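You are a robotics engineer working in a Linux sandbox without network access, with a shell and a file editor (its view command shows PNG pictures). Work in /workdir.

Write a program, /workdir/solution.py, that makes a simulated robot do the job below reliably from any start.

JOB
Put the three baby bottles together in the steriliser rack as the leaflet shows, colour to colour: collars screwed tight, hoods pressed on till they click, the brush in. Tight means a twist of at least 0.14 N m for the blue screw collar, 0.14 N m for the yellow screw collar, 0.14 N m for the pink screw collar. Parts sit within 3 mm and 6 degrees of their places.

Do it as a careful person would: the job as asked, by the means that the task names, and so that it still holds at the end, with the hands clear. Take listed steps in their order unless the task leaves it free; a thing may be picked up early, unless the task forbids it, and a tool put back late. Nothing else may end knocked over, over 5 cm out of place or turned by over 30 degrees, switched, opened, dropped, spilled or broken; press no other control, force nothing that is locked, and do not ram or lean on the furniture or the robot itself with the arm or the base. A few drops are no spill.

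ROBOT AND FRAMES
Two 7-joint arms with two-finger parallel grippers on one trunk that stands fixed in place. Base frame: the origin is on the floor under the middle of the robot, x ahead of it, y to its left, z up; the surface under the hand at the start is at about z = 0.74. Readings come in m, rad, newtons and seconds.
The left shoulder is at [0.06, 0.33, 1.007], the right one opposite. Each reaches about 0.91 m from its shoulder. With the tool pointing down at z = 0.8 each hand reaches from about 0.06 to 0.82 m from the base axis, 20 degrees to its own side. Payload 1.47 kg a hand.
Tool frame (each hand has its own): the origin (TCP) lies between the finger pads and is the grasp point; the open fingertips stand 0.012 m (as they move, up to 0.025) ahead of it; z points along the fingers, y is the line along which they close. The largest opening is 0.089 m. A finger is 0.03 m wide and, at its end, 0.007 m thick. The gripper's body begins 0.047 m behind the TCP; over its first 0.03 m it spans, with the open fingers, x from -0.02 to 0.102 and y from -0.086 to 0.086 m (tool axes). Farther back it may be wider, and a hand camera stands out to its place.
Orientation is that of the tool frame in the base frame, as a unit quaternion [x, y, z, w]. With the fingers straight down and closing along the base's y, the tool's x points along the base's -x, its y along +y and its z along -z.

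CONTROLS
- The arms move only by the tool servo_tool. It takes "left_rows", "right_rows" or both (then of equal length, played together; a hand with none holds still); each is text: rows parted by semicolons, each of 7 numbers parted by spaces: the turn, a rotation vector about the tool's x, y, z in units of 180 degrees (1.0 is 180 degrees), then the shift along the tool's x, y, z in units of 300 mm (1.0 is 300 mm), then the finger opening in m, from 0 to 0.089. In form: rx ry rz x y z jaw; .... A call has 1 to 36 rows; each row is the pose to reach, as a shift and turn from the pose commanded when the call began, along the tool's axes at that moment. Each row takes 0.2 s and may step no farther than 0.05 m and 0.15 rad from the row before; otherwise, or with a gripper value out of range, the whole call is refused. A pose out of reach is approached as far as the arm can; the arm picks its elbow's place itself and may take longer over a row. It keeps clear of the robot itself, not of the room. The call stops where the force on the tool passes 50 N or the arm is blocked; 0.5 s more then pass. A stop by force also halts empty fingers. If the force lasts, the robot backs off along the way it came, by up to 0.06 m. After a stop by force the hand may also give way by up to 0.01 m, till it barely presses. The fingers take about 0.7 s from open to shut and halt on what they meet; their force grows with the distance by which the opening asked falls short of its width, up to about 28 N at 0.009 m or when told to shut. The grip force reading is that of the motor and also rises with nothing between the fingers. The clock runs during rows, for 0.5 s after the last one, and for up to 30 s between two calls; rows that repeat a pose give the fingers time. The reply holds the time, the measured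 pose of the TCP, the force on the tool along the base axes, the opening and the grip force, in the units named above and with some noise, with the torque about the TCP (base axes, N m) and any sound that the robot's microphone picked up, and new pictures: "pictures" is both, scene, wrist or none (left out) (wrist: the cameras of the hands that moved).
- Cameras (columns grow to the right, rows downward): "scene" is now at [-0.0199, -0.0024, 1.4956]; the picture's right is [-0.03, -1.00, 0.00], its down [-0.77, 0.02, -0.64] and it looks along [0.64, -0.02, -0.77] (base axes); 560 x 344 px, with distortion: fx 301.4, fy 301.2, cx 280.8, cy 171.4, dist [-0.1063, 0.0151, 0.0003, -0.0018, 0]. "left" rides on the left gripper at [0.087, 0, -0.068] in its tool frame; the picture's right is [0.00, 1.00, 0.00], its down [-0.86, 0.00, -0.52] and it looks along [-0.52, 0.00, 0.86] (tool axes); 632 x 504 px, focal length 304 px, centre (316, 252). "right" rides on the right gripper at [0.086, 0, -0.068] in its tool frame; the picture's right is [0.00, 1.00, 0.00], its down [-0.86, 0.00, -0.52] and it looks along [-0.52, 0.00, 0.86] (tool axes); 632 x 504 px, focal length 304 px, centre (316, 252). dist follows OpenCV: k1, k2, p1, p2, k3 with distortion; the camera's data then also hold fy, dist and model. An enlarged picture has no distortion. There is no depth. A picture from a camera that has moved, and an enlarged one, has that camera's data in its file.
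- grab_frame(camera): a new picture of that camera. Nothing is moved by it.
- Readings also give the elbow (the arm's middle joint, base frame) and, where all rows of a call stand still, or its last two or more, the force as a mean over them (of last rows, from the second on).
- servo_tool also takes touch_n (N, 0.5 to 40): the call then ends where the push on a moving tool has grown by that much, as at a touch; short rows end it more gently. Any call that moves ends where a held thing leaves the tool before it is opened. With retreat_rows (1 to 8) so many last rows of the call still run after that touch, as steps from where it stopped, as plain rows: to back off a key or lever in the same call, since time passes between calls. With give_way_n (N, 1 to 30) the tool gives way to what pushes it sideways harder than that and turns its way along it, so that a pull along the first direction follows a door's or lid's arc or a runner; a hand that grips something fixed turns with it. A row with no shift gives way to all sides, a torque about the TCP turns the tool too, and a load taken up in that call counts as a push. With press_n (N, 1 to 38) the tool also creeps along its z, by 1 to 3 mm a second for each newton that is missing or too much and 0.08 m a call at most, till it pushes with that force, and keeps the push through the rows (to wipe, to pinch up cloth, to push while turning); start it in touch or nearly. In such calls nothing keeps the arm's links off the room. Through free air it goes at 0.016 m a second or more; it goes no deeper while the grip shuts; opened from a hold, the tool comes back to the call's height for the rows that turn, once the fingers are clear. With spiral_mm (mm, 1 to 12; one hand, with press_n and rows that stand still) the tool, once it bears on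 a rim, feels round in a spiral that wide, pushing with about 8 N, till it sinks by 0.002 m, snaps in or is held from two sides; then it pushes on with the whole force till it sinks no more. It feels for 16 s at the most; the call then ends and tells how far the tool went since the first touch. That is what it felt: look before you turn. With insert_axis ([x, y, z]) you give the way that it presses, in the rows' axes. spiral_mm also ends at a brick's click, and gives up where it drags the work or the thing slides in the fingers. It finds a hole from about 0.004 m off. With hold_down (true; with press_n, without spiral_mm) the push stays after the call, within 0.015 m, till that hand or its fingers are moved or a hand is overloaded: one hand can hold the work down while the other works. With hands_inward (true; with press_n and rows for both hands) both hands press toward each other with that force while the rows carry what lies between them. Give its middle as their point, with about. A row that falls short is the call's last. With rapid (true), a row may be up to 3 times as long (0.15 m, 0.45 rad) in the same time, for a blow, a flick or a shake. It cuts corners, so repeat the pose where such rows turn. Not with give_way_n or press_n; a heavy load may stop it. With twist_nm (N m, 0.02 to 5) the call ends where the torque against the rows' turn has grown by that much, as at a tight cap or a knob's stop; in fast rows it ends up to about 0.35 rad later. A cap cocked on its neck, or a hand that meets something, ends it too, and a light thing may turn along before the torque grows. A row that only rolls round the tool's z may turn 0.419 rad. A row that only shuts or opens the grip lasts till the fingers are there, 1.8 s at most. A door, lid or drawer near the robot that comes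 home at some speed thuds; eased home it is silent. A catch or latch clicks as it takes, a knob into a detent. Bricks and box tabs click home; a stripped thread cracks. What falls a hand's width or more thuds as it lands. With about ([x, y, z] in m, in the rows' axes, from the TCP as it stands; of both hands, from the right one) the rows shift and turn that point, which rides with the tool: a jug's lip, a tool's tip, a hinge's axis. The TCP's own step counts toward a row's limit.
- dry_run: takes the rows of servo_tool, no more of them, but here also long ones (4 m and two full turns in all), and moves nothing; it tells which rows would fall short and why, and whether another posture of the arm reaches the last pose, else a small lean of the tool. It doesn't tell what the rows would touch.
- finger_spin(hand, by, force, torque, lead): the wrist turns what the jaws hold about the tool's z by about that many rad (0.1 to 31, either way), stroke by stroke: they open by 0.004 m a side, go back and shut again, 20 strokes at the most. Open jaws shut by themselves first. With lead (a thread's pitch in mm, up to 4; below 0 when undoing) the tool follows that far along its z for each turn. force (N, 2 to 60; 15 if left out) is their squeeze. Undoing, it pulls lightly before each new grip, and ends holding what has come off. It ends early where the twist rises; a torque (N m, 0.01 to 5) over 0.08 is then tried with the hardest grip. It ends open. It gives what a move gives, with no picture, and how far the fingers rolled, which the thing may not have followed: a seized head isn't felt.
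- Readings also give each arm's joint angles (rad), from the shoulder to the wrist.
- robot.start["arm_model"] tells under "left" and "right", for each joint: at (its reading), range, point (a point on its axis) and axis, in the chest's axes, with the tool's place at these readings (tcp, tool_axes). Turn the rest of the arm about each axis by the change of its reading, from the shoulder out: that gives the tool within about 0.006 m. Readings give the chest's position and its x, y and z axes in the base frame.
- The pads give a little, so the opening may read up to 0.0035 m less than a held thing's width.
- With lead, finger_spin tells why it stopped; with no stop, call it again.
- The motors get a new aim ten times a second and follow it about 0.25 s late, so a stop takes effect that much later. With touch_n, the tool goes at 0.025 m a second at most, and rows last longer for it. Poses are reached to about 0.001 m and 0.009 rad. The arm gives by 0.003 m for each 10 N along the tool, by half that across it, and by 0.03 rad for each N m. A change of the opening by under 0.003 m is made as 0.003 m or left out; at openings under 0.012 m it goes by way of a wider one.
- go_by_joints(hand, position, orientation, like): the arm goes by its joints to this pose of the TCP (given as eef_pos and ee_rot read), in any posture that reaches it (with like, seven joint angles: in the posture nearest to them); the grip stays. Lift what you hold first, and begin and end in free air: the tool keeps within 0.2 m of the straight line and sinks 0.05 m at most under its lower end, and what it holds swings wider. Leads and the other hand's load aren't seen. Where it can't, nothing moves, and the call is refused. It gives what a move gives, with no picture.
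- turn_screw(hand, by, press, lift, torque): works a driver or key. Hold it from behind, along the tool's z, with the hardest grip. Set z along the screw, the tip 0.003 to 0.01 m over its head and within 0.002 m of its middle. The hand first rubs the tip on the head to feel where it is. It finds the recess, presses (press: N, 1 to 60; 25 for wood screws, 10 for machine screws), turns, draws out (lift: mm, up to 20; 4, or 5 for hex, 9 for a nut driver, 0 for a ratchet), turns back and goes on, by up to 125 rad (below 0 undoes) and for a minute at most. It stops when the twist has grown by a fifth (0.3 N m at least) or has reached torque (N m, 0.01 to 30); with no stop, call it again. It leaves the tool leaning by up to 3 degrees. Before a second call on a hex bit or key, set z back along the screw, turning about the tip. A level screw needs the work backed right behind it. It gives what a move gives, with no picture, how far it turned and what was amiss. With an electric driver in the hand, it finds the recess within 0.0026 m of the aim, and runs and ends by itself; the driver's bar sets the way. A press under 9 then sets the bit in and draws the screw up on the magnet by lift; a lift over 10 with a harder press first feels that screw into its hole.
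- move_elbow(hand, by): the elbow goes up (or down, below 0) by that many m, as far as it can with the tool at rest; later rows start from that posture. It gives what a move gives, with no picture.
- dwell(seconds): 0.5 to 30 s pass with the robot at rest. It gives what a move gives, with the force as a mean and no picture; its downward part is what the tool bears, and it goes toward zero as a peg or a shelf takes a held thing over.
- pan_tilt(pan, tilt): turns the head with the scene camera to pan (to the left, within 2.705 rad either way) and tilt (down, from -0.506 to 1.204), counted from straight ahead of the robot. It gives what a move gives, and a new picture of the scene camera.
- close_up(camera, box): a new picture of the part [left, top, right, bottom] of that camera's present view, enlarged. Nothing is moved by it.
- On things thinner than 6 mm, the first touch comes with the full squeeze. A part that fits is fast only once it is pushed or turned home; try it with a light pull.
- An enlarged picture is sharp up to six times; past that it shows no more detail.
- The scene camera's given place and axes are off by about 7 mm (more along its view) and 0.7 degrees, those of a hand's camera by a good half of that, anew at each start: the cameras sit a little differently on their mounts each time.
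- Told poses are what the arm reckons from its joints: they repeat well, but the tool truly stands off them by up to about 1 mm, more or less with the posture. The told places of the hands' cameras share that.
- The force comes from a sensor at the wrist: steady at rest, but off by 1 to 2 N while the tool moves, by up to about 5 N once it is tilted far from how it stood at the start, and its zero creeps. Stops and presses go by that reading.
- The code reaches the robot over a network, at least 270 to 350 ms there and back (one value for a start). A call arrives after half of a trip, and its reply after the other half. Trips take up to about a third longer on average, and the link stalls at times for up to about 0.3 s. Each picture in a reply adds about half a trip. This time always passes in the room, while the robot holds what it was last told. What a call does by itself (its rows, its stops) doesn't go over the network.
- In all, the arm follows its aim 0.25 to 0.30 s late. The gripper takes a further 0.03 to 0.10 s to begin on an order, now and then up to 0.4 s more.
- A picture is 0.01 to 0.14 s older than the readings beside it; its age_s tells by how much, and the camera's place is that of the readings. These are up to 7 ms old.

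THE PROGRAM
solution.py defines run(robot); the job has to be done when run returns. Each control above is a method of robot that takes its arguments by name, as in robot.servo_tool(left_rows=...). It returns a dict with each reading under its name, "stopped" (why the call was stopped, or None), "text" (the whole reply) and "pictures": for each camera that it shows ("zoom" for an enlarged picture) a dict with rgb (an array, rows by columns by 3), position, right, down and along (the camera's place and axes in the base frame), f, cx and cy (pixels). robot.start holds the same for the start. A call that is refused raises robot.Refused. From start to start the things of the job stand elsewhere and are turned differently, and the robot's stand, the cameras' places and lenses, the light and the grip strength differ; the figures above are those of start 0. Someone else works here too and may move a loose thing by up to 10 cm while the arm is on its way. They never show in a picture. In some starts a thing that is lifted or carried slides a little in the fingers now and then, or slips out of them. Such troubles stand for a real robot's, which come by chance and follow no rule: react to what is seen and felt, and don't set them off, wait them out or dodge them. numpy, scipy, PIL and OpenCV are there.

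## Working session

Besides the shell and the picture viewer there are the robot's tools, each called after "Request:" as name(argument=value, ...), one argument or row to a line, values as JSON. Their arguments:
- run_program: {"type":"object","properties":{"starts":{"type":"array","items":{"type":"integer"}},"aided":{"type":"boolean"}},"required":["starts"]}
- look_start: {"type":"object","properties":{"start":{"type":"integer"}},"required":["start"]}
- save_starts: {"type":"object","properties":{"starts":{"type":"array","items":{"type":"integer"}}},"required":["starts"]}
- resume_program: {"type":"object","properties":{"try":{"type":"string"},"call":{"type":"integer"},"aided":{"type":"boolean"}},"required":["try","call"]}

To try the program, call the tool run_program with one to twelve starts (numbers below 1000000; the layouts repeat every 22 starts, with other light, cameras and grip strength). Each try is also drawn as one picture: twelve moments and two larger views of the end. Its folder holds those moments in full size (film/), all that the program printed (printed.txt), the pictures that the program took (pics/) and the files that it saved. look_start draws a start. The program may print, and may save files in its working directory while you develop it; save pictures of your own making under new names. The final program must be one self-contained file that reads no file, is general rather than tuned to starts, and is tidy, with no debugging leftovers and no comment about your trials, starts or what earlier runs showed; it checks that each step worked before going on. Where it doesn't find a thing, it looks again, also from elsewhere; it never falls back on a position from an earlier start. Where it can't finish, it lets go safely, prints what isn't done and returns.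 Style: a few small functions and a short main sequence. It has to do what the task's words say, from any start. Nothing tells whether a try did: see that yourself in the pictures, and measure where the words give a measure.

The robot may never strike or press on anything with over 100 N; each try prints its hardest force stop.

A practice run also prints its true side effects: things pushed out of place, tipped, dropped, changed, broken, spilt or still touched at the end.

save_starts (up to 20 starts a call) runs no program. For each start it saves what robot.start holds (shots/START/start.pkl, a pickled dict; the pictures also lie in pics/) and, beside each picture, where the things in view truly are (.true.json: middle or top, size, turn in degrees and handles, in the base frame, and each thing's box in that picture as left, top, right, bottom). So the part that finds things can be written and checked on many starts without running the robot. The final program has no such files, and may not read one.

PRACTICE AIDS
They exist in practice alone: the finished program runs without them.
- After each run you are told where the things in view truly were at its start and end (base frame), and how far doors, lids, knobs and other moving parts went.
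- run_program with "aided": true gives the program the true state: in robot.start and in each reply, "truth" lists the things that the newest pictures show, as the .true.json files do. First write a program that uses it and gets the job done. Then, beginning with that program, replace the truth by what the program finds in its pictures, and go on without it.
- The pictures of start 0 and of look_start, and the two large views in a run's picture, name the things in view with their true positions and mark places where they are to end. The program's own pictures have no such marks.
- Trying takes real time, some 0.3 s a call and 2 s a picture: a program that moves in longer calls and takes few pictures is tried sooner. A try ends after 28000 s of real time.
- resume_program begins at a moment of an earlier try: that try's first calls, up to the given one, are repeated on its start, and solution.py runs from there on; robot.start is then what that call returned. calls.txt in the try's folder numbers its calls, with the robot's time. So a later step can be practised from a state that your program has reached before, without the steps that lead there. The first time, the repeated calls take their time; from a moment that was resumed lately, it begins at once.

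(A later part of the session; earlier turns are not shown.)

```bash
cd /workdir; ./t3 062_start131 124 140 200; echo; ./t3 062_start135 97 113 200; echo; ./t3 062_start144 120 136 200
```

```text
#124 go_by {left} p=[0.5722,0.0991,0.9837] F=[-0.8,-0.2,0.0] w=0.0383 
#125 {pic,l2,T6} p=[0.5722,0.0992,0.9839] F=[-0.5,-0.2,0.1] w=0.0383 
 fit203 held vent n=1 was=0.63 score=0.65 d=[-0.2 -0.3 0.7] rot=0.1 err=[ 0.3 -1.1 1.4] tilt 0.4/4
 fit207 held vent n=1 was=0.04 score=0.60 d=[ -9.8 -18.9 3.4] rot=21.4 err=[-0.3 -2.4 6.4] tilt 12.6/4
 fit211 held vent n=1 was=0.02 score=0.26 d=[ -7.2 -14.5 7.7] rot=12.0 err=[10.7 17.7 29.7] tilt 92.6/4
 fit215 held vent n=1 was=0.12 score=0.65 d=[ 8. 15.2 -8.3] rot=33.3 err=[ 0.3 -1.1 1.5] tilt 1.4/4
 fit219 held vent n=1 was=0.02 score=0.50 d=[-0.6 -1.2 -0.9] rot=12.2 err=[-12.7 -26.4 33. ] tilt 92.3/4
 fit221 yellow bottle n=1 was=0.49 score=0.79 d=[-0.9 1.3 -0.1] rot=0.0 err=[ 0. -0.9 -0.1] tilt 0.0/0
#126 {pic,l3,T6} p=[0.5504,0.0613,0.9519] F=[-0.2,0.5,0.3] w=0.0383 
 fit224 held vent n=1 was=0.41 score=0.63 d=[-2.8 -5.3 0.6] rot=8.2 err=[ 0.7 -0.5 1.4] tilt 3.6/4
 fit228 held vent n=1 was=0.08 score=0.25 d=[-10.9 -21.4 5.9] rot=13.9 err=[ 3.6 4. 16.7] tilt 43.6/4
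 fit232 held vent n=1 was=0.31 score=0.64 d=[ 3.1 6. -1.9] rot=14.2 err=[ 0.7 -0.6 1.4] tilt 3.3/4
 fit236 held vent n=1 was=0.03 score=0.31 d=[ 5.1 11.4 -16.6] rot=10.5 err=[ -5.5 -11. 4.9] tilt 46.4/4
 fit240 yellow bottle n=2 was=0.67 score=0.68 d=[0.7 2.2 0. ] rot=0.0 err=[0.8 1.4 0. ] tilt 0.0/0
#127 {l1,T6} p=[0.5516,0.0636,0.952] F=[-0.6,0.1,0.5] w=0.0383 
#128 {l2,T6} p=[0.5515,0.0634,0.8872] F=[-0.5,0.3,1.6] w=0.0383 stopped in row 2: TOUCH
#129 {l1} p=[0.5515,0.0635,0.887] F=[-0.6,-0.1,0.4] w=0.05 
#130 {pic,l6} p=[0.5888,0.135,0.9297] F=[-0.6,0.1,0.2] w=0.05 
 way left cost=0.9 w=0.017 slant=0 tilt=0 p=[0.5435 0.0494 0.905 ]
#131 {l1} p=[0.5849,0.1349,0.955] F=[-0.3,0.0,0.2] w=0.0273 
#132 go_by {left} p=[0.5434,0.049,1.0253] F=[0.4,0.3,-0.3] w=0.0273 
#133 {pic,l2} p=[0.5434,0.0492,1.0253] F=[0.4,0.6,-0.1] w=0.0273 
 fit241 vent n=1 was=0.50 score=0.83 d=[-1.6 -0.4 -0.3] rot=0.0 err=[-1.1 0.9 -0.3] tilt 0.0/0
#134 {pic,l3,T6} p=[0.5417,0.0485,0.9498] F=[0.5,0.1,0.1] w=0.0273 
 fit242 vent n=2 was=0.84 score=0.87 d=[ 0.7 -0. 0.3] rot=0.0 err=[-0.5 0.9 0.1] tilt 0.0/0
#135 {l2,T6} p=[0.5427,0.0488,0.9049] F=[0.5,0.2,-0.4] w=0.0273 
#136 {l1} p=[0.5427,0.0488,0.905] F=[0.2,0.4,-0.5] w=0.0173 
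#137 {l7,T6} p=[0.5437,0.0482,0.905] F=[0.0,0.1,0.7] w=0.0173 stopped in row 7: TOUCH
#138 {l1} p=[0.5437,0.0481,0.9049] F=[0.3,0.0,-0.2] w=0.0267 
#139 {pic,l7} p=[0.5432,0.048,1.0239] F=[0.0,0.4,0.1] w=0.0267 
 fit243 vent n=1 was=0.54 score=0.81 d=[ 0.6 -1.9 2.1] rot=0.0 err=[0.1 0.5 2.1] tilt 0.0/0
 fit244 vent n=1 was=0.54 score=0.84 d=[ 2.6 -3.8 4.8] rot=5.2 err=[ 2.1 -1.4 4.8] tilt 5.2/0
 TROUBLE the part does not sit in its place
#140 go_by {left} p=[0.2996,0.3639,1.0592] F=[0.1,0.1,0.0] w=0.0267 

#97 {r1} p=[0.4197,0.1099,0.7829] F=[-0.2,-0.1,0.5] w=0.0168 
#98 {pic,r4} p=[0.4202,0.1101,0.8337] F=[0.1,0.1,-0.1] w=0.0168 
 fit111 held vent n=1 was=0.56 score=0.74 d=[-0.8 -0.5 -5.7] rot=0.2 err=[0.6 0.8 0.9] tilt 87.0/87
 fit115 held vent n=1 was=0.40 score=0.74 d=[1.7 0.3 3.6] rot=11.1 err=[0.6 0.8 1. ] tilt 86.5/87
 way right cost=2.0 w=0.017 slant=75 tilt=75 p=[ 0.5535 -0.0616 0.9006]
#99 {r4} p=[0.4194,0.1091,0.9826] F=[0.0,-0.2,-0.5] w=0.0168 
#100 go_by {right} p=[0.4977,0.0055,0.9969] F=[0.1,0.6,-0.1] w=0.0168 
#101 go_by {right} p=[0.5752,-0.0993,1.0107] F=[0.0,0.4,0.3] w=0.0168 
#102 {pic,r2,T6} p=[0.5753,-0.0994,1.0106] F=[0.3,0.1,0.0] w=0.0168 
 fit119 held vent n=1 was=0.26 score=0.46 d=[-5. 8.9 1.4] rot=10.7 err=[0.7 0.5 0.1] tilt 0.9/0
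 fit123 held vent n=1 was=0.08 score=0.19 d=[-3.8 6.6 -4.6] rot=12.6 err=[ 19.5 -32.4 7.5] tilt 44.7/0
 fit127 held vent n=1 was=0.31 score=0.45 d=[ 4.4 -7.3 -3.2] rot=10.8 err=[ 0.7 0.4 -0. ] tilt 0.5/0
 fit131 held vent n=1 was=0.04 score=0.35 d=[ 4.1 -5.8 -18.1] rot=7.6 err=[-12.4 23.7 13. ] tilt 49.5/0
 fit135 yellow bottle n=1 was=0.28 score=0.73 d=[ 3.3 -1.3 1.2] rot=0.0 err=[ 1.9 -2.6 1.2] tilt 0.0/0
#103 {pic,r3,T6} p=[0.5571,-0.0635,0.9685] F=[-0.1,0.3,0.0] w=0.0168 
 fit136 held vent n=1 was=0.39 score=0.42 d=[-0. 0.3 0.1] rot=0.0 err=[ 0.5 0.5 -0. ] tilt 0.3/0
 fit140 held vent n=1 was=0.18 score=0.39 d=[-14.6 25.3 -0.9] rot=26.6 err=[0.3 0.8 0.6] tilt 6.8/0
 fit144 held vent n=1 was=0.02 score=0.08 d=[-4.2 7. -8.6] rot=6.1 err=[ 24.3 -41.5 18.7] tilt 74.2/0
 fit148 held vent n=1 was=0.19 score=0.35 d=[ 4.8 -7.6 -9.4] rot=4.1 err=[-7. 13.8 5.4] tilt 30.1/0
 fit152 held vent n=1 was=0.00 score=0.00 d=[0. 0. 0.] rot=0.0 err=[-18. 31.7 50.6] tilt 80.1/0
 fit154 yellow bottle n=2 was=0.59 score=0.79 d=[-0.2 0.4 0.8] rot=0.0 err=[ 1.7 -2.2 0.8] tilt 0.0/0
#104 {r1,T6} p=[0.5573,-0.0636,0.9686] F=[0.1,0.1,0.0] w=0.0168 
#105 {r2,T6} p=[0.5569,-0.063,0.9045] F=[-0.1,0.2,0.0] w=0.0168 stopped in row 2: TOUCH
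#106 {r7} p=[0.5578,-0.0626,0.9693] F=[0.3,0.5,0.0] w=0.0168 
#107 {pic,r3,T6} p=[0.5755,-0.0991,1.0102] F=[0.2,0.0,0.0] w=0.0168 
 fit157 held vent n=1 was=0.36 score=0.57 d=[-3. 4.9 1.8] rot=1.9 err=[0.3 0.5 1. ] tilt 9.6/6
 fit161 held vent n=1 was=0.09 score=0.24 d=[-11.2 19. -2.4] rot=16.9 err=[ 10. -16.2 9.6] tilt 40.1/6
 fit165 held vent n=1 was=0.26 score=0.58 d=[ 6.3 -11.3 -3.2] rot=16.4 err=[0.4 0.4 0.9] tilt 5.1/6
 fit169 held vent n=1 was=0.08 score=0.31 d=[ -0.8 1.4 -13.2] rot=2.2 err=[-19.1 34.6 19.3] tilt 59.5/6
 fit173 yellow bottle n=1 was=0.51 score=0.75 d=[ 0. -0.4 1.2] rot=0.0 err=[ 1.7 -2.6 1.2] tilt 0.0/0
#108 {pic,r3,T6} p=[0.5586,-0.0651,0.9663] F=[0.2,-0.1,-0.1] w=0.0168 
 fit174 held vent n=1 was=0.42 score=0.42 d=[-0.1 0.3 0.1] rot=0.1 err=[1.4 0.7 0.7] tilt 0.3/1
 fit178 held vent n=1 was=0.16 score=0.50 d=[-15.3 26.8 2.4] rot=27.1 err=[0.2 3. 3.1] tilt 6.2/1
 fit182 held vent n=1 was=0.02 score=0.07 d=[-3.5 5.9 -9.9] rot=7.6 err=[ 26.1 -42.3 14.6] tilt 72.7/1
 fit186 held vent n=1 was=0.19 score=0.48 d=[ 2. -2.9 -9.9] rot=4.2 err=[-8.1 17.6 6.5] tilt 30.1/1
 fit190 held vent n=1 was=0.00 score=0.11 d=[ 2.4 -3.2 -20.3] rot=20.1 err=[-12.6 26. 31.7] tilt 59.6/1
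 fit192 yellow bottle n=2 was=0.58 score=0.73 d=[0.1 0.1 0.7] rot=0.0 err=[ 1.8 -2.5 0.7] tilt 0.0/0
#109 {r1,T6} p=[0.5587,-0.0653,0.9664] F=[0.0,0.2,0.2] w=0.0168 
#110 {r2,T6} p=[0.5597,-0.0647,0.8994] F=[-0.2,0.8,1.8] w=0.0172 stopped in row 2: TOUCH
#111 {r1} p=[0.5599,-0.065,0.8989] F=[0.2,0.2,0.4] w=0.0268 
#112 {pic,r6} p=[0.6002,-0.1336,0.95] F=[-0.1,0.3,-0.1] w=0.0268 
 fit193 vent n=1 was=0.34 score=0.48 d=[0.5 0.2 0.9] rot=0.0 err=[ 3. -2.3 0.9] tilt 0.0/0
 fit194 vent n=1 was=0.34 score=0.55 d=[-1.8 4.3 1.1] rot=0.6 err=[0.7 1.9 1.1] tilt 0.6/0
 TROUBLE the part does not sit in its place
#113 {r2} p=[0.5785,-0.1334,1.0248] F=[-0.3,-0.3,-0.1] w=0.0268 

#120 go_by {right} p=[0.501,0.0698,1.0108] F=[-0.3,0.3,0.2] w=0.0384 
#121 {pic,r2,T6} p=[0.501,0.0699,1.0108] F=[-0.4,0.4,0.1] w=0.0384 
 fit180 held vent n=1 was=0.83 score=0.83 d=[ 0.1 -0.1 0.1] rot=0.2 err=[-0.5 -0.2 1.2] tilt 0.1/1
 fit184 yellow bottle n=1 was=0.64 score=0.77 d=[-1.8 3. 1.6] rot=0.0 err=[-1.9 2. 1.6] tilt 0.0/0
#122 {pic,r3,T6} p=[0.5332,0.0548,0.9576] F=[-0.3,0.4,0.2] w=0.0384 
 fit185 held vent n=1 was=0.83 score=0.84 d=[ 0.3 -0. 0.2] rot=0.2 err=[0. 0.7 1.2] tilt 0.0/1
 fit189 yellow bottle n=2 was=0.36 score=0.79 d=[ 0.7 -0.6 0.9] rot=0.0 err=[-1.1 1.4 0.9] tilt 0.0/0
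#123 {r1,T6} p=[0.5341,0.0548,0.9577] F=[-0.3,0.2,0.1] w=0.0384 
#124 {r2,T6} p=[0.5342,0.0544,0.8975] F=[-0.9,0.3,2.2] w=0.0384 stopped in row 2: TOUCH
#125 {r1} p=[0.5341,0.0542,0.8968] F=[-0.2,0.4,0.3] w=0.05 
#126 {pic,r7} p=[0.4728,0.0856,0.9781] F=[-0.5,0.2,0.4] w=0.05 
 way left cost=0.9 w=0.017 slant=0 tilt=0 p=[0.5419 0.0504 0.905 ]
#127 go_by {right} p=[0.2991,-0.4564,1.0596] F=[0.0,-0.3,0.3] w=0.05 
#128 go_by {left} p=[0.5417,0.0505,1.0249] F=[0.0,-0.1,0.3] w=0.05 
#129 {pic,l2} p=[0.5417,0.0506,1.025] F=[-0.1,0.0,0.3] w=0.0272 
 fit190 vent n=1 was=0.73 score=0.82 d=[1.1 0.2 1.4] rot=0.0 err=[-1. 0.6 1.4] tilt 0.0/0
#130 {pic,l3,T6} p=[0.543,0.0507,0.9511] F=[0.1,-0.3,0.3] w=0.0272 
 fit191 vent n=2 was=0.87 score=0.89 d=[ 0.2 -0.3 -0.1] rot=0.0 err=[-0.8 0.2 1.3] tilt 0.0/0
#131 {l2,T6} p=[0.5429,0.0507,0.906] F=[0.0,-0.4,0.2] w=0.0272 
#132 {l1} p=[0.543,0.0506,0.9065] F=[0.1,-0.4,0.8] w=0.0172 
#133 {l7,T6} p=[0.5439,0.0496,0.9066] F=[-0.1,-0.1,0.9] w=0.0172 stopped in row 7: TOUCH
#134 {l1} p=[0.544,0.0496,0.9065] F=[0.1,-0.4,0.3] w=0.0272 
#135 {pic,l7} p=[0.5435,0.0494,1.027] F=[0.0,-0.1,0.2] w=0.0272 
 fit192 vent n=1 was=0.44 score=0.79 d=[ 2.2 -0.7 2. ] rot=0.0 err=[0.1 0.7 2. ] tilt 0.0/0
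 fit193 vent n=1 was=0.44 score=0.83 d=[ 3.5 -3.6 5.3] rot=6.3 err=[ 1.4 -2.2 5.3] tilt 6.3/0
 TROUBLE the part does not sit in its place
#136 go_by {left} p=[0.2994,0.3641,1.0598] F=[0.0,0.0,0.3] w=0.0272 
```

```bash
cd /workdir; cat src/a_base.py src/b_see.py src/c_find.py
```

```text
"""Puts three baby bottles together in the steriliser rack, in the order of the leaflet.

The hand cameras find every part by fitting its outline. Each part is taken with a grasp that clears its
neighbours and lets it be set down upright, is measured again in the fingers, and is twisted gently into place.
Lengths are in metres and angles in radians unless noted; a pose is a 4 x 4 matrix in the base frame.
"""
import contextlib
import copy
import itertools
from collections import namedtuple

import cv2
import numpy as np
from scipy.optimize import least_squares
from scipy.spatial import KDTree
from scipy.spatial.transform import Rotation

# ---------------------------------------------------------------- geometry

X, Y, UP = np.eye(3)
inv, norm = np.linalg.inv, np.linalg.norm


def frame(R=np.eye(3), p=(0, 0, 0)):
    T = np.eye(4)
    T[:3, :3], T[:3, 3] = R, p
    return T


def turn(rotvec):
    return Rotation.from_rotvec(rotvec).as_matrix()


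def rotvec(T):
    return Rotation.from_matrix(T[..., :3, :3]).as_rotvec()


def carry(T, points):
    return np.asarray(points) @ T[:3, :3].T + T[:3, 3]


def moved(T, shift):
    return frame(T[:3, :3], T[:3, 3] + shift)


def spun(T, angle):
    """The pose turned about its own z."""
    return T @ frame(turn(UP * angle))


def stance(p, tilt=0., heading=0.):
    """A pose at p whose z leans from the vertical by tilt, toward heading."""
    return frame(turn(UP * heading) @ turn(Y * tilt), p)


def pointing(p, yaw=0., pitch=0.):
    """A tool pose at p that points down with the camera ahead, pitched forward and then yawed by so many degrees."""
    return stance(p, np.radians(-pitch), np.radians(yaw)) @ frame(np.diag([1, -1, -1]))


def backed(T, distance):
    return moved(T, -T[:3, 2] * distance)


def lean(T):
    return np.arccos(np.clip(T[..., 2, 2], -1, 1))


def balls(points, radius):
    return np.c_[points, np.full(len(points), radius)]


def corners(boxes):
    return np.array([corner for box in boxes for corner in itertools.product(*box.T)])


def wireframe(boxes, step=.006):
    """Points along the edges of boxes, each given as its low and its high corner."""
    lines = [np.linspace(a, b, int(norm(b - a) / step) + 2)
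             for box in boxes for a, b in itertools.combinations(corners([box]), 2) if (a != b).sum() == 1]
    return np.vstack(lines)


# ---------------------------------------------------------------- the things

class Shape:
    """A solid of revolution about z, from its outline as (height, radius) in mm.

    A third entry marks the stretch that starts there as clear or white, and so not to be seen by its colour.
    A translucent solid has tints: the places in the outline from which on its colour is deeper while it is upright.
    """

    def __init__(self, *outline, tints=()):
        self.layers = [self] + [Shape((outline[i][0], 0), *outline[i:]) for i in tints]
        profile, looks = [], []
        for a, b in zip(outline, outline[1:]):
            n = int(np.hypot(b[0] - a[0], b[1] - a[1]) / 7) + 1
            profile += list(np.linspace(a[:2], b[:2], n, endpoint=False))
            looks += [(a[2:] == (), a[2:] == ('white',))] * n
        profile = np.array(profile + [outline[-1][:2]]) / 1000
        angles = np.arange(40) * np.pi / 20
        self.coloured, self.white = np.transpose(looks)
        self.height, self.radius = profile.max(0)
        self.mesh = self.revolve(profile, angles)
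        self.faces = self.revolve((profile[1:] + profile[:-1]) / 2, angles + np.pi / 40)
        self.normals = self.revolve(np.diff(profile, axis=0)[:, ::-1] * [-1, 1], angles + np.pi / 40)
        self.points = self.mesh[np.argmax(profile[:, 0] > 0) - 1:, ::2].reshape(-1, 3)  # a foot may be a mere rim
        self.prisms = np.array([[[*[-max(r, s)] * 4, low], [*[max(r, s)] * 4, high]]
                                for (low, r), (high, s) in zip(profile, profile[1:]) if high > low])

    @staticmethod
    def revolve(profile, angles):
        z, r = profile[:, :1], profile[:, 1:]
        return np.stack([r * np.cos(angles), r * np.sin(angles), z + 0 * angles], -1)


SHAPES = {
    'brush': Shape((0, 0), (0, 14), (16, 14), (25, 8, 'white'), (76, 8, 'white'), (76, 11, 'white'),
                   (112, 11, 'white'), (112, 0)),
    'bottle': Shape((0, 0, 'clear'), (0, 26, 'clear'), (5, 27.6), (30.7, 27.6, 'clear'), (66.7, 27.6),
                    (86.2, 27.6, 'clear'), (96, 20, 'clear'), (112, 20, 'clear'), (112, 17)),
    'vent': Shape((0, 0), (0, 2.5), (3, 4), (46, 4), (55, 17), (58.5, 17), (58.5, 20.3), (62.3, 20.3), (62.3, 8.8),
                  (73.5, 8.8), (75, 7.3), (75, 0)),
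    'teat': Shape((0, 0), (0, 19), (1.5, 20), (4, 19), (4, 14.8), (14.4, 14.8), (19.4, 14.2), (24.9, 10.7), (29.5, 5.7),
                  (39.5, 5.7), (42, 3), (42, 0)),
    'collar': Shape((0, 21.6), (0, 26.3), (22, 26.7), (23, 25.7), (23, 21.5), (29, 21.5), (29, 16.3), (21, 16.3),
                    (21, 21.6), (0, 21.6)),
    'hood': Shape((0, 0), (0, 24.7), (25, 25.1), (39.7, 18.4), (43, 9), (43, 0), tints=(2, 3)),
    'ring': Shape((0, 28.3), (0, 32), (28, 32), (28, 28.3), (0, 28.3)),
    'socket': Shape((0, 18), (18, 18), (18, 15)),
    'peg': Shape((0, 9), (45, 9), (45, 0)),
}
SHAPES['ring'].prisms[:, 1, -1] += .01  # a seated bottle's lower band looks like its ring, so it counts as hidden
# The ways each kind comes to rest: its tilt in degrees, and where its colour shows most (off the axis, height).
RESTS = {'brush': [(0, 0, .01), (88, 0, .01)],
         'bottle': [(0, .012, .018), (180, .012, .076), (90, 0, .025), (90, 0, .045), (90, 0, .07)],
         'vent': [(0, 0, .058), (74, 0, .055), (140, 0, .058)],
         'teat': [(0, 0, .013), (25, 0, .013), (111, 0, .013)],
         'collar': [(0, 0, .014), (180, 0, .014), (25, 0, .014), (90, 0, .014), (155, 0, .014)],
         'hood': [(0, 0, .019), (180, 0, .019), (25, 0, .019), (90, 0, .019), (117, 0, .019)]}
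# Lowest and highest hue in degrees, and least saturation.
HUES = {'pink': (-38, 2, .25), 'orange': (25, 39.5, .36), 'yellow': (39.5, 60, .38), 'green': (115, 168, .1),
        'teal': (166, 194, .27), 'blue': (198, 230, .32)}
TABLE, BOARD_TOP, RACK_TOP = .74, .752, .76
BOARD, PLATE = np.array([.16, .4]), np.array([.0625, .135])  # half sizes
PEGS, WALL = [[-.105, y, 0] for y in (.201, .273, .345)], .6  # from the board's middle
SOCKET = np.array([.06, -.0475, 0])  # from the rack's middle ring, like the slots
SLOTS = {'pink': -.095, 'yellow': 0., 'blue': .095}
PLACES = [*SLOTS, 'socket']
OWN_COLOURS = {'brush': 'teal', 'vent': 'teal', 'teat': 'orange'}
# The leaflet's steps, and the height of each part's foot over the rack's plate once a step is done.
STEPS = ['bottle', 'vent', 'teat', 'collar', 'screwing', 'hood', 'pressing']
JOBS = [('brush', 'socket'), *itertools.product(STEPS, ['yellow', 'pink', 'blue'])]
SEATS = {'brush': 0, 'bottle': 0, 'vent': .0535, 'teat': .116, 'collar': .1055, 'hood': .1235}
SOFT, LONG = ('teat', 'hood'), ('brush', 'bottle', 'vent')
FASTENINGS = {'collar': 'screwing', 'hood': 'pressing'}
THREAD, PITCH = .006, .003


class Part(namedtuple('Part', 'kind colour pose')):
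    """A thing with the pose of its foot."""

    @property
    def shape(self):
        return SHAPES[self.kind]

    @property
    def middle(self):
        return carry(self.pose, UP * self.shape.height / 2)

    @property
    def points(self):
        return carry(self.pose, self.shape.points)

    @property
    def top(self):
        return self.points[:, 2].max()

    @property
    def name(self):
        return self.kind if self.kind in OWN_COLOURS else f'{self.colour} {self.kind}'

    @property
    def flat(self):
        return np.sin(lean(self.pose)) < .01

    def at(self, pose):
        return self._replace(pose=pose)

    def end_on(self, eye, cone=.34):
        """Whether the part is one whose colours do not show from the eye, because that lies near its axis."""
        x, y, z = carry(inv(self.pose), eye)
        return not self.shape.coloured.all() and np.hypot(x, y) < cone * (z - self.shape.height / 2)


# ---------------------------------------------------------------- the gripper

CAMERA = frame(np.array([[0, 1, 0], [-.8555, 0, -.5178], [-.5178, 0, .8555]]).T, [.0865, 0, -.068])
LENS = frame(turn([-.0025, -.0008, .0012]), [.00012, .00005, -.00085])
FINGER_EDGES = np.array([[10, 0, 10.53, -10, 0, 10.53], [-14.22, -.12, 5, -14.22, -.12, -18],
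                         [16, 6.72, 7, 16, 6.72, 0], [9, 12.89, -3, 9, 12.89, -18],
                         [14, 6, 11.41, 14, 2.5, 11.41]]) / 1000
WIDE, PADS = .089, UP * .01  # the largest opening, and the point about which a carried part may swing


def fingertip(width):
    """How far the fingertips stand ahead of the TCP at this opening."""
    return np.sqrt(.055 ** 2 - (width / 2 - .009) ** 2) - .03


def gripper_boxes(width, slack=0., inset=.008):
    """The gripper as boxes in the tool frame, the camera last.

    slack adds what the fingers sweep as they close, and inset is the room left for the links that lean inward.
    """
    tip, inner, outer = fingertip(width), width / 2, width / 2 + slack
    knuckle = .049 + .037 * (2 * outer / WIDE) ** .8
    finger = np.array([[-.016, inner, tip - .042, .016, outer + .007, tip],
                       [-.009, inner, tip - .042, .009, outer + .013, tip - .008],
                       [-.017, max(0, inner - inset), -.05, .017, outer + .019, tip - .038],
                       [-.009, inner, -.085, .009, knuckle, tip - .05]])
    body = [[-.024, -.052, -.08, .024, .052, -.047], [-.037, -.052, -.19, .037, .052, -.08],
            [-.056, -.018, -.12, 0, .018, -.08], [.03, -.008, -.125, .075, .008, -.088],
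            [.069, -.015, -.103, .109, .015, -.061]]
    return np.vstack([finger, finger[:, [0, 4, 2, 3, 1, 5]] * [1, -1, 1, 1, -1, 1], body]).reshape(-1, 2, 3)


# ---------------------------------------------------------------- seeing

def sample(image, pixels):
    u = (pixels - .5).astype(np.float32)
    return cv2.remap(image, u[..., 0], u[..., 1], cv2.INTER_LINEAR, borderMode=cv2.BORDER_CONSTANT)


def peak(gain, offsets):
    """Where the gain peaks along each line, to a fraction of a pixel."""
    near = np.abs(offsets - offsets[gain.argmax(1), None]) < 1.6
    weight = np.maximum(gain - gain.max(1, keepdims=True) / 2, 0) * near + 1e-9
    return (weight * offsets).sum(1) / weight.sum(1)


def white_balance(rgb):
    """Gains that turn the commonest light colour, the table's, to grey."""
    pixels = rgb[::4, ::4].reshape(-1, 3) + 1.
    pixels = pixels[(pixels.min(1) > 70) & (pixels.max(1) < 250)]
    tints, tint = np.log(pixels[:, ::2] / pixels[:, 1:2]), np.array([.03, -.06])
    for radius in (.25, .12, .06, .04):
        near = np.abs(tints - tint).max(1) < radius
        tint = np.median(tints[near], 0) if near.any() else tint
    return np.exp(-np.array([tint[0], 0, tint[1]], np.float32))


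def find_mount(picture, width):
    """The camera's true place on the gripper, from the outline of the open fingers in its picture."""
    def pixel(points, error):
        q = (points - CAMERA[:3, 3] - error[:3]) @ CAMERA[:3, :3] @ turn(error[3:])
        return q[..., :2] / q[..., 2:] * picture['f'] + [picture['cx'], picture['cy']]

    points = np.linspace(FINGER_EDGES[:, :3], FINGER_EDGES[:, 3:], 12).reshape(-1, 3) + Y * width / 2
    along = points + np.tile(FINGER_EDGES[:, 3:] - FINGER_EDGES[:, :3], (12, 1)) * .01
    inside = 0 * points + [.003, width / 2 + .005, -.006]
    points, along, inside = (np.vstack([a, a * [1, -1, 1]]) for a in (points, along, inside))
    error, grey = np.zeros(6), picture['rgb'].max(2).astype(np.float32)
    u = pixel(points, error)
    n = (pixel(along, error) - u)[:, ::-1] * [1, -1]
    n *= (np.sign(((u - pixel(inside, error)) * n).sum(1)) / norm(n, axis=1))[:, None]
    shifts = np.array(list(itertools.product(np.linspace(-.011, .011, 23), repeat=3)))
    dark, u = cv2.GaussianBlur(np.clip(grey, 35, 75), (0, 0), 2), pixel(points - shifts[:, None], error)
    error[:3] = shifts[(sample(dark, u + 3 * n) - sample(dark, u - 3 * n)).mean(1).argmax()]
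    for reach in (6, 4, 4):
        u, offsets = pixel(points, error), np.arange(-reach, reach + .01, .25)
        lines = sample(grey, u[:, None] + n[:, None] * offsets[:, None])
        rise = np.maximum(lines[:, 6:] - lines[:, :-6], 0) * (lines[:, :-6] < 70)
        edge, found = u + n * peak(rise, offsets[3:-3])[:, None], rise.max(1) > 15
        error = least_squares(lambda e: np.r_[((pixel(points, e) - edge) * n).sum(1) * found / .4, e / .004],
                              error, loss='soft_l1', x_scale=.001).x
    return frame(CAMERA[:3, :3] @ turn(error[3:]), CAMERA[:3, 3] + error[:3]) @ LENS


OCTAGON = np.array([X, Y, (X + Y) / 2 ** .5, (X - Y) / 2 ** .5, UP]).T


def hidden(eye, points, boxes):
    """Which of the lines from the eye to the points pass through one of the boxes."""
    cuts = (boxes - eye) / (points - eye + 1e-12)[:, None, None]
    enter, leave = cuts.min(2).max(2), cuts.max(2).min(2)
    return ((enter < leave) & (leave > 0) & (enter < .98)).any(1)


class View:
    """A picture of a hand camera with its colour masks. Its things and screens (pose, boxes) hide what lies behind."""

    def __init__(self, picture, tcp, width, mount, gains):
        axes = np.array([picture['right'], picture['down'], picture['along']]).T
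        self.tool = frame(Rotation.from_matrix(axes @ CAMERA[:3, :3].T).as_matrix(), tcp)
        self.axes, self.eye = (self.tool @ mount)[:3, :3], (self.tool @ mount)[:3, 3]
        self.focal, self.centre = picture['f'], np.array([picture['cx'], picture['cy']])
        self.size = np.array(picture['rgb'].shape[1::-1])
        self.things, self.screens = [], [(self.tool, gripper_boxes(width, inset=0)[:-2])]
        self.rgb = cv2.GaussianBlur(picture['rgb'].astype(np.float32), (0, 0), .7) * gains / 255
        hue, saturation, value = cv2.split(cv2.cvtColor(self.rgb, cv2.COLOR_RGB2HSV))
        hue, saturation = (hue + 60) % 360 - 60, saturation * (saturation * value > .05)
        self.masks, self.faint = ({colour: ((hue > low) & (hue <= high) & (saturation > least * share)) * np.uint8(255)
                                   for colour, (low, high, least) in HUES.items()} for share in (1, .55))
        self.open = np.full(hue.shape, 255, np.uint8)
        for box in self.screens[0][1]:
            hull = cv2.convexHull(self.pixel(carry(self.tool, corners([box]))).astype(np.int32))
            cv2.fillConvexPoly(self.open, hull, 0)

    def pixel(self, points):
        q = (points - self.eye) @ self.axes
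        return q[..., :2] / np.maximum(q[..., 2:], .008) * self.focal + self.centre

    def among(self, things, point):
        """The same view, in which the things near the point hide what lies behind them."""
        view = copy.copy(self)
        view.things = [thing for thing in things if norm((thing.middle - point)[:2]) < .25]
        return view

    def shows(self, points, part=None):
< truncated lines 321-409 >
        total += step
        motion = frame(turn(step[3:] @ axes), pivot + step[:3] @ axes) @ moved(motion, -pivot)
    return motion


def fitted(part, views, *how):
    return part.at(fit([part], views, *how) @ part.pose)


def agreement(parts, views, default=0., tints=True):
    """The share of the visible outlines that lies on edges of their colours; default if next to nothing shows."""
    hit, seen = .02 * default, .02
    for e in edges(parts, views, .002, tints):
        seen += e.length.sum()
        hit += (e.length * e.found / (1 + (e.miss / max(1 / e.scale, .0007)) ** 4)).sum()
    return hit / seen


def track(parts, views, doubt, about=None):
    """The agreement and the motion of the better of a narrow and a wide fit."""
    motions = [fit(parts, views, doubt, reaches, about) for reaches in (FINE, COARSE + FINE)]
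    scores = [agreement([part.at(motion @ part.pose) for part in parts], views) for motion in motions]
    return max(scores), motions[np.argmax(scores)]


def votes(views, colour, points):
    """For each point of a grid, the share of the views open to it that show the colour there."""
    hits = seen = np.zeros(points.shape[:-1], np.float32)
    for view in views:
        u = view.pixel(points)
        hits, seen = hits + sample(view.masks[colour] & view.open, u) / 255, seen + sample(view.open, u) / 255
    return hits / (seen + .5)


def level_grid(z):
    x, y = np.meshgrid(np.arange(.2, 1.05, .004), np.arange(-.7, .8, .004), indexing='ij')
    return np.stack([x, y, z + 0 * x], -1).astype(np.float32)


def spots(views, colour):
    """Places near the table where most views show the colour, the clearest first."""
    share = np.max([votes(views, colour, level_grid(z)) for z in np.arange(TABLE + .008, TABLE + .06, .008)], 0)
    share = cv2.GaussianBlur((share ** 3).astype(np.float32), (0, 0), 4.5)
    tops = (share > .02) & (share == cv2.dilate(share, np.ones((7, 7), np.uint8)))
    return level_grid(0)[tops][np.argsort(-share[tops])]


# ---------------------------------------------------------------- finding

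def rings(rack):
    return [Part('ring', colour, rack @ frame(p=Y * offset)) for colour, offset in SLOTS.items()]


def kinds_of(colour):
    return [kind for kind in RESTS if OWN_COLOURS.get(kind, colour if colour in SLOTS else None) == colour]


def best(pairs, count=None):
    return sorted(pairs, key=lambda pair: -pair[0])[:count]


def same(a, b):
    return a.kind == b.kind and norm(a.middle - b.middle) < .012


def sits(part, seat):
    """Whether the part is in its seat, as nearly as a picture tells."""
    x, y, z = part.middle - seat.middle
    return np.hypot(x, y) < .0045 and z < .009 and lean(part.pose) < .14


def overlap(a, b):
    """Whether two guesses explain the same patch of colour."""
    a, b = (carry(part.pose, part.shape.faces[part.shape.coloured, ::4].reshape(-1, 3)) for part in (a, b))
    return (norm(a[:, None] - b, axis=2).min(1) < .008).mean() > .2


def nearest(views, point, count=4):
    """The views that see the point from closest by."""
    return sorted((v for v in views if v.shows(point[None])[0]), key=lambda v: norm(v.eye - point))[:count]


def find_board(views):
    """The pose of the green board's top, its y along the long side, or None."""
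    grid = level_grid(BOARD_TOP)
    green = cv2.morphologyEx((votes(views, 'green', grid) > .5).astype(np.uint8), cv2.MORPH_OPEN, np.ones((3, 3)))
    if green.sum() < 5000:
        return None
    patch = max(cv2.findContours(green, cv2.RETR_EXTERNAL, cv2.CHAIN_APPROX_NONE)[0], key=cv2.contourArea)[:, 0]
    middle, size, angle = cv2.minAreaRect(grid[patch[:, 1], patch[:, 0], :2] * 1000)
    if np.abs(np.sort(size) / 1000 - BOARD * 2).max() < .03:
        return stance([*np.divide(middle, 1000), BOARD_TOP], 0, np.radians((angle + 45) % 90 - 45))


def find_leaflet(views, board):
    """Points on the leaflet, which leans behind the board; the three bottles drawn on it mark its middle."""
    slope = board @ stance([.176, 0, TABLE - BOARD_TOP], np.radians(30))
    y, z = np.meshgrid(np.arange(-.15, .2, .002), np.arange(.025, .11, .002))
    drawn = np.prod([votes(views, colour, carry(slope, np.stack([0 * y, y + offset / 3, z], -1))).mean(0) + .02
                     for colour, offset in SLOTS.items()], 0)
    middle = y[0, drawn >= drawn.max() * .9]
    y, z = np.meshgrid(np.arange(middle.min() - .215, middle.max() + .225, .012), np.arange(0, .32, .012))
    return carry(slope, np.stack([0 * y, y, z], -1)).reshape(-1, 3)


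def find_rack(views, found, last):
    """The pose of the foot of the rack's middle ring, its y toward the blue one, or None."""
    poses = [stance((a + b) / 2 + UP * RACK_TOP, 0, np.arctan2(*(b - a)[1::-1]) - np.pi / 2)
             for a, b in itertools.product(found['pink'], found['blue']) if abs(norm(b - a) - 2 * SLOTS['blue']) < .04]
    poses = [fit(rings(pose), views, STANDING, COARSE + FINE) @ pose for pose in poses + [last] if pose is not None]
    for score, pose in best([(agreement(rings(pose), views), pose) for pose in poses], 1):
        if score > .25:
            return stance([*pose[:2, 3], RACK_TOP], 0, rotvec(pose)[2])


class Scene:
    """What is known of the table: the fixed things, the rack, the jobs done and the loose parts.

    tried holds the tool poses that were used since a job last went well.
    """

    def __init__(self):
        self.board = self.rack = self.leaflet = None
        self.done, self.loose, self.tried = set(), [], []

    def without(self, parts):
        scene = copy.copy(self)
        scene.loose = [other for other in self.loose if not any(other is part for part in parts)]
        return scene

    def seat(self, kind, slot):
        """The part in its place in the rack."""
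        place = [0, SLOTS[slot], SEATS[kind]] if slot in SLOTS else SOCKET
        sunk = THREAD if kind == 'collar' and ('screwing', slot) in self.done else 0
        return Part(kind, OWN_COLOURS.get(kind, slot), self.rack @ frame(p=place - UP * sunk))

    def stack(self, slot):
        """The ring or the socket, and the parts in it from the bottom up."""
        socket = Part('socket', None, self.rack @ frame(p=SOCKET))
        base = next((ring for ring in rings(self.rack) if ring.colour == slot), socket)
        return [base] + [self.seat(kind, slot) for kind in SEATS if (kind, slot) in self.done]

    def landmarks(self):
        """The rings, the bottles in them and the topmost parts on those."""
        return [part for stack in map(self.stack, SLOTS) for part in stack[:2] + stack[2:][-1:]]

    def move_rack(self, motion):
        pose = motion @ self.rack
        self.rack = stance([*pose[:2, 3], RACK_TOP], 0, rotvec(pose)[2])

    def things(self, part=None):
        """Everything that stands on the table, apart from the part: what it is stacked with, and the rest."""
        pegs = [Part('peg', None, self.board @ frame(p=place)) for place in PEGS]
        own, rest = [thing for slot in PLACES for thing in self.stack(slot)], self.loose + pegs
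        if part is None:
            return [], own + rest
        near = [norm((thing.middle - part.middle)[:2]) < .02 for thing in own]
        rest += [thing for thing, is_near in zip(own, near) if not is_near]
        own = [thing for thing, is_near in zip(own, near) if is_near]
        return [[thing for thing in group if not same(thing, part)] for group in (own, rest)]

    def canopy(self):
        """The height of the tallest loose part."""
        return max([RACK_TOP] + [part.top for part in self.loose])

    def ground(self, points, margin=0.):
        """The height of the table, the board or the rack's plate under each point."""
        on_board = (np.abs(carry(inv(self.board), points)[..., :2]) < BOARD + margin).all(-1)
        on_rack = (np.abs(carry(inv(self.rack), points)[..., :2] - [.022, 0]) < PLATE + margin).all(-1)
        return np.where(on_rack, RACK_TOP, np.where(on_board, BOARD_TOP, TABLE))

    def gap(self, part, margin=0.):
        points = part.points
        return (points[:, 2] - self.ground(points, margin)).min()

    def settled(self, part, eye):
        """The part slid along the line of sight till it rests on the ground, if it nearly does."""
        gap, ray = self.gap(part), part.middle - eye
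        return part.at(moved(part.pose, -ray * gap / ray[2])) if abs(gap) < .005 else part

    def slot_under(self, point):
        """The ring or the socket over which the point lies, or None."""
        return next((slot for slot in PLACES if norm((self.stack(slot)[0].middle - point)[:2]) < .025), None)

    def score(self, part, views):
        """How well the part agrees with the views, and with resting on the ground unless it lies on a stack."""
        astray = 0 if self.slot_under(part.middle) else max(self.gap(part, .004), -self.gap(part, -.004)) - .002
        shown = np.mean([agreement([part], views, tints=tints) for tints in (True, False)])
        return shown - np.clip(30 * astray, 0, .2) + .12 * part.flat

    def explain(self, kind, colour, spot, views, flat):
        """The score and the pose of the best guess at a part over the spot: one that stands flat, or one that lies."""
        tried = []
        for tilt, aside, height in (rest for rest in RESTS[kind] if flat == (rest[0] % 180 == 0)):
            for heading in np.arange(0, 360, 30 if not flat else 60 if aside else 360):
                part = Part(kind, colour, stance(spot, *np.radians([tilt, heading])) @ frame(p=[aside, 0, -height]))
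                part = part.at(moved(part.pose, -UP * self.gap(part, -.004)))
                part = fitted(part, views[:3], STANDING if flat else RESTING, COARSE)
                tried.append((self.score(part, views), part))
        tried = [fitted(part, views, STANDING if flat else FREE, COARSE[-1:] + FINE) for _, part in best(tried, 3)]
        return best([(self.score(part, views), part) for part in tried], 1)

    def candidates(self, colour, spot, views):
        views, found = nearest(views, spot + UP * (BOARD_TOP + .02)), []
        for flat in (True, False):
            if not any(score > CERTAIN for score, _ in found):
                found += [pair for kind in kinds_of(colour) for pair in self.explain(kind, colour, spot, views, flat)]
        return found

    def may_hold_part(self, spot):
        """Whether the spot lies on the table, off the leaflet and outside the rack's rings."""
        return (abs(carry(inv(self.board), spot)[1]) < .585 and norm((self.leaflet - spot)[:, :2], axis=1).min() > .012
                and all(norm((ring.pose[:3, 3] - spot)[:2]) > .03 for ring in rings(self.rack)))

    def wanted(self, part):
        """How many parts like this one have yet to be seated."""
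        return sum(job[0] == part.kind and self.seat(*job).colour == part.colour for job in set(JOBS) - self.done)

    def find_parts(self, views, found):
        """Finds the loose parts anew; those that still lie as they did need no search."""
        pairs = []
        for part in self.loose:
            near = nearest(views, part.middle)
            part = fitted(part, near, STANDING if part.flat else FREE)
            pairs.append((self.score(part, near), part))
        kept = [part for score, part in pairs if score > CERTAIN]
        for colour, places in found.items():
            known = [part.points for part in kept if part.colour == colour]
            for spot in filter(self.may_hold_part, places):
                if all(norm((points - spot)[:, :2], axis=1).min() > .015 for points in known):
                    pairs += self.candidates(colour, spot, views)
        self.loose = []
        for score, part in best(pairs):
            alike = [other for other in self.loose if other.colour == part.colour]
            room = sum(other.kind == part.kind for other in alike) < self.wanted(part)
            if score > SURE and room and not any(overlap(part, other) for other in alike):
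                self.loose.append(part)

    def on_stack(self, kind, slot, views):
        """The part as the views show it in or about its seat, and how well they agree."""
        seat = self.seat(kind, slot)
        views = [view.among(self.things()[1], seat.middle) for view in nearest(views, seat.middle)]
        if kind == 'brush':  # the socket hides the knob's outline, but not its colour
            return seat, votes(views, seat.colour, carry(seat.pose, seat.shape.faces[seat.shape.coloured])).max()
        (score, motion), askew = (track([seat], views, doubt) for doubt in (SEATED, FREE))
        if askew[0] > score + (.02 if kind == 'vent' else .15):  # a vent's flat disc looks much the same askew
            score, motion = askew
        part = seat.at(motion @ seat.pose)
        return part, agreement([part], views, 1)

    def check_stack(self, slot, views):
        """Takes back the steps whose parts do not top the stack as they should; one that sits askew is loose again."""
        for seat in self.stack(slot)[:0:-1]:
            part, score = self.on_stack(seat.kind, slot, views)
            if score > GONE and sits(part, seat):
                break
            if score > GONE and (FASTENINGS.get(seat.kind), slot) in self.done:
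                self.done.remove((FASTENINGS[seat.kind], slot))
                break
            self.done -= {job for job in JOBS[JOBS.index((seat.kind, slot)):] if job[1] == slot}
            if score > SURE:
                self.loose.append(part)
                break

    def find_on_stacks(self, views):
        """Looks on the stacks for the parts that are missing from the table."""
        for kind, slot in (job for job in map(self.next_for, PLACES) if job and job[0] in SEATS):
            seat = self.seat(kind, slot)
            if sum(part.name == seat.name for part in self.loose) < self.wanted(seat):
                part, score = self.on_stack(kind, slot, views)
                if score > SURE and sits(part, seat):
                    self.done.add((kind, slot))
                elif score > SURE and not any(same(part, other) for other in self.loose):
                    self.loose.append(part)

    def next_for(self, slot):
        return next((job for job in JOBS if job[1] == slot and job not in self.done), None)

    def update(self, views):
        """Takes in a survey of the table; tells whether the board and the rack were found."""
        if self.board is None:
            self.board = find_board(views)
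        found = {colour: spots(views, colour) for colour in HUES if colour != 'green'}
        rack = find_rack(views, found, self.rack)
        if self.board is None or rack is None:
            return False
        self.rack, self.leaflet = rack, find_leaflet(views, self.board)
        for slot in PLACES:
            if all(self.slot_under(part.middle) != slot for part in self.loose):
                self.check_stack(slot, views)
        self.find_parts(views, found)
        self.find_on_stacks(views)
        return True
```

```bash
cd /workdir; src/build dev "MOST=10"; (echo "import glob;RUNS=sorted(glob.glob('/workdir/runs/062*'))"; cat dev/screws.py)|src/py; ./t3 062_start134 36 80 180 | grep -v "^ fit"
```

```text
1664 lines
062_start130 20 y 704 M0.25 F0.5 7:56 | p 706 M0.26 F1.0 7:60 | b 707 M0.25 F0.7 7:60
062_start131 21 y 704 M0.23 F0.8 7:60 | p 711 M0.58 F0.5 7:60 | b 711 M0.23 F0.8 7:59
062_start134 2 y 705 M0.24 F0.7 7:56 | p 701 M0.24 F0.4 7:54 | b 710 M0.25 F0.7 7:61
062_start135 3 y 705 M0.22 F0.8 7:68 | p 709 M0.29 F0.6 7:56 | b 708 M0.23 F0.6 7:54
062_start136 4 y 711 M0.22 F0.7 7:61 | p 703 M0.21 F0.6 7:55 | b 717 M0.26 F0.8 7:69
062_start142 10 
062_start144 12 y 705 M0.25 F0.5 7:56 | p 707 M0.24 F0.7 7:60 | b 710 M0.25 F0.9 7:64
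062_start145 13 
062_start150 18 y 709 M0.24 F0.4 7:60 | p 708 M0.26 F0.4 7:58 | b 708 M0.26 F0.3 7:61
062_start151 19 y 714 M0.57 F0.4 7:61 | p 702 M0.28 F0.4 7:53 | b 710 M0.29 F0.4 7:60
062_start154 0 y 704 M0.22 F0.5 7:58 | p 700 M0.25 F0.5 7:47 | b 715 M0.24 F0.4 7:67
062_start155 1 
[700.1546 700.2746 700.3946 701.0008 704.2298 707.6846 709.6966 717.3259]
#36 {l25,T6} p=[0.5413,0.005,0.8389] F=[-0.3,0.4,0.8] w=0.0544 stopped in row 25: TOUCH
#37 {l1} p=[0.5414,0.0047,0.8388] F=[0.0,-0.1,0.2] w=0.0648 
#38 {pic,l7} p=[0.5245,0.0184,0.9562] F=[0.0,-0.2,0.3] w=0.0648 
 == bottle pink #38
 way right cost=0.2 w=0.055 slant=0 tilt=0 p=[ 0.7115 -0.3711 0.8308]
#39 go_by {left} p=[0.3,0.4126,1.0606] F=[0.1,0.0,0.0] w=0.0648 
#40 go_by {right} p=[0.7122,-0.371,0.9503] F=[0.1,0.1,0.0] w=0.0319 
#41 {pic,r2} p=[0.712,-0.3713,0.9505] F=[0.3,0.1,0.0] w=0.0653 
#42 {pic,r3,T6} p=[0.712,-0.3706,0.8756] F=[0.2,0.0,0.1] w=0.0653 
#43 {r2,T6} p=[0.7123,-0.3701,0.8305] F=[0.2,0.3,0.2] w=0.0653 
#44 {r1} p=[0.7124,-0.3701,0.8309] F=[0.3,0.1,0.3] w=0.0548 
#45 {pic,r4} p=[0.7125,-0.37,0.8815] F=[0.3,0.4,-0.5] w=0.0548 
 way right cost=0.1 w=0.055 slant=0 tilt=0 p=[ 0.5418 -0.0912 0.8385]
#46 {r3} p=[0.6585,-0.3671,0.9803] F=[0.2,0.2,-0.2] w=0.0096 heard: thud | stopped in row 3: the held thing left the tool; the commanded pose is now the measured one
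 TROUBLE stopped in row 3: the held thing left the tool; the commanded pose is now the measured one
#47 {r1} p=[0.6587,-0.3671,0.9804] F=[0.1,0.3,0.1] w=0.0653 
#48 {pic,r8} p=[0.6585,-0.3673,1.1006] F=[0.1,0.1,-0.3] w=0.0653 
#49 go_by {right} p=[0.2997,-0.4086,1.0599] F=[0.3,0.4,-0.2] w=0.0653 
 survey #55 rack [0.5424 0.0032 0.76 ] 14 loose; 2 done
 == bottle blue #55
 way right cost=0.2 w=0.055 slant=0 tilt=0 p=[ 0.6886 -0.1938 0.8309]
#56 go_by {left} p=[0.3005,0.4118,1.06] F=[-0.1,-0.3,-0.2] w=0.0888 
#57 go_by {right} p=[0.6886,-0.1945,0.9505] F=[0.1,0.1,-0.1] w=0.0888 
#58 {pic,r2} p=[0.6884,-0.1941,0.9507] F=[-0.1,0.3,0.1] w=0.0648 
#59 {pic,r3,T6} p=[0.6889,-0.1934,0.8755] F=[-0.1,0.5,0.2] w=0.0648 
#60 {r2,T6} p=[0.6895,-0.1926,0.8307] F=[0.2,0.2,0.2] w=0.0648 
#61 {r1} p=[0.6893,-0.1926,0.8304] F=[0.0,0.2,0.1] w=0.0548 
#62 {pic,r4} p=[0.6896,-0.1931,0.8808] F=[0.0,-0.1,-0.6] w=0.0548 
 way right cost=0.0 w=0.055 slant=0 tilt=0 p=[0.5417 0.0981 0.8381]
#63 {r3} p=[0.6464,-0.2024,0.9796] F=[0.1,0.4,-0.5] w=0.0548 
#64 go_by {right} p=[0.5293,0.0855,0.9812] F=[-0.1,0.4,-0.4] w=0.0548 
#65 {pic,r2,T6} p=[0.5417,0.0977,0.9509] F=[0.0,0.2,-0.3] w=0.0548 
#66 {pic,r3,T6} p=[0.5428,0.098,0.876] F=[0.0,0.2,-0.4] w=0.0548 
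#67 {r1,T6} p=[0.543,0.0981,0.8764] F=[-0.1,0.4,-0.4] w=0.0548 
#68 {r25,T6} p=[0.5429,0.0991,0.8384] F=[-2.0,-0.3,4.7] w=0.0548 
#69 {r1} p=[0.543,0.0989,0.8384] F=[0.1,0.3,0.0] w=0.0648 
#70 {pic,r7} p=[0.5425,0.0977,0.9553] F=[-0.1,0.1,0.1] w=0.0648 
 == bottle pink #70
 way right cost=0.1 w=0.055 slant=0 tilt=0 p=[ 0.6556 -0.3688 0.8308]
#71 go_by {right} p=[0.6552,-0.3698,0.9507] F=[0.1,0.1,0.2] w=0.0648 
#72 {pic,r2} p=[0.6554,-0.3684,0.9507] F=[0.1,0.4,0.1] w=0.0648 
#73 {pic,r3,T6} p=[0.6564,-0.3671,0.876] F=[0.1,0.4,0.3] w=0.0648 
#74 {r2,T6} p=[0.6569,-0.367,0.8307] F=[0.1,0.4,0.2] w=0.0648 
#75 {r1} p=[0.657,-0.3669,0.8311] F=[0.1,0.3,0.3] w=0.0548 
#76 {pic,r4} p=[0.6561,-0.367,0.8811] F=[0.1,0.4,-0.2] w=0.0548 
 way right cost=0.1 w=0.055 slant=0 tilt=0 p=[ 0.5427 -0.0915 0.839 ]
#77 {r2} p=[0.6566,-0.3671,0.9305] F=[0.1,0.2,-0.9] w=0.0548 
#78 go_by {right} p=[0.5453,-0.0951,0.9522] F=[0.4,-0.1,0.2] w=0.0 stopped: the held thing left the tool; the commanded pose is now the measured one
 TROUBLE stopped: the held thing left the tool; the commanded pose is now the measured one
#79 {r1} p=[0.5454,-0.0941,0.9517] F=[0.2,0.4,0.1] w=0.0653 
#80 {pic,r7} p=[0.5443,-0.0947,1.0718] F=[0.3,0.4,0.2] w=0.0653 
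```

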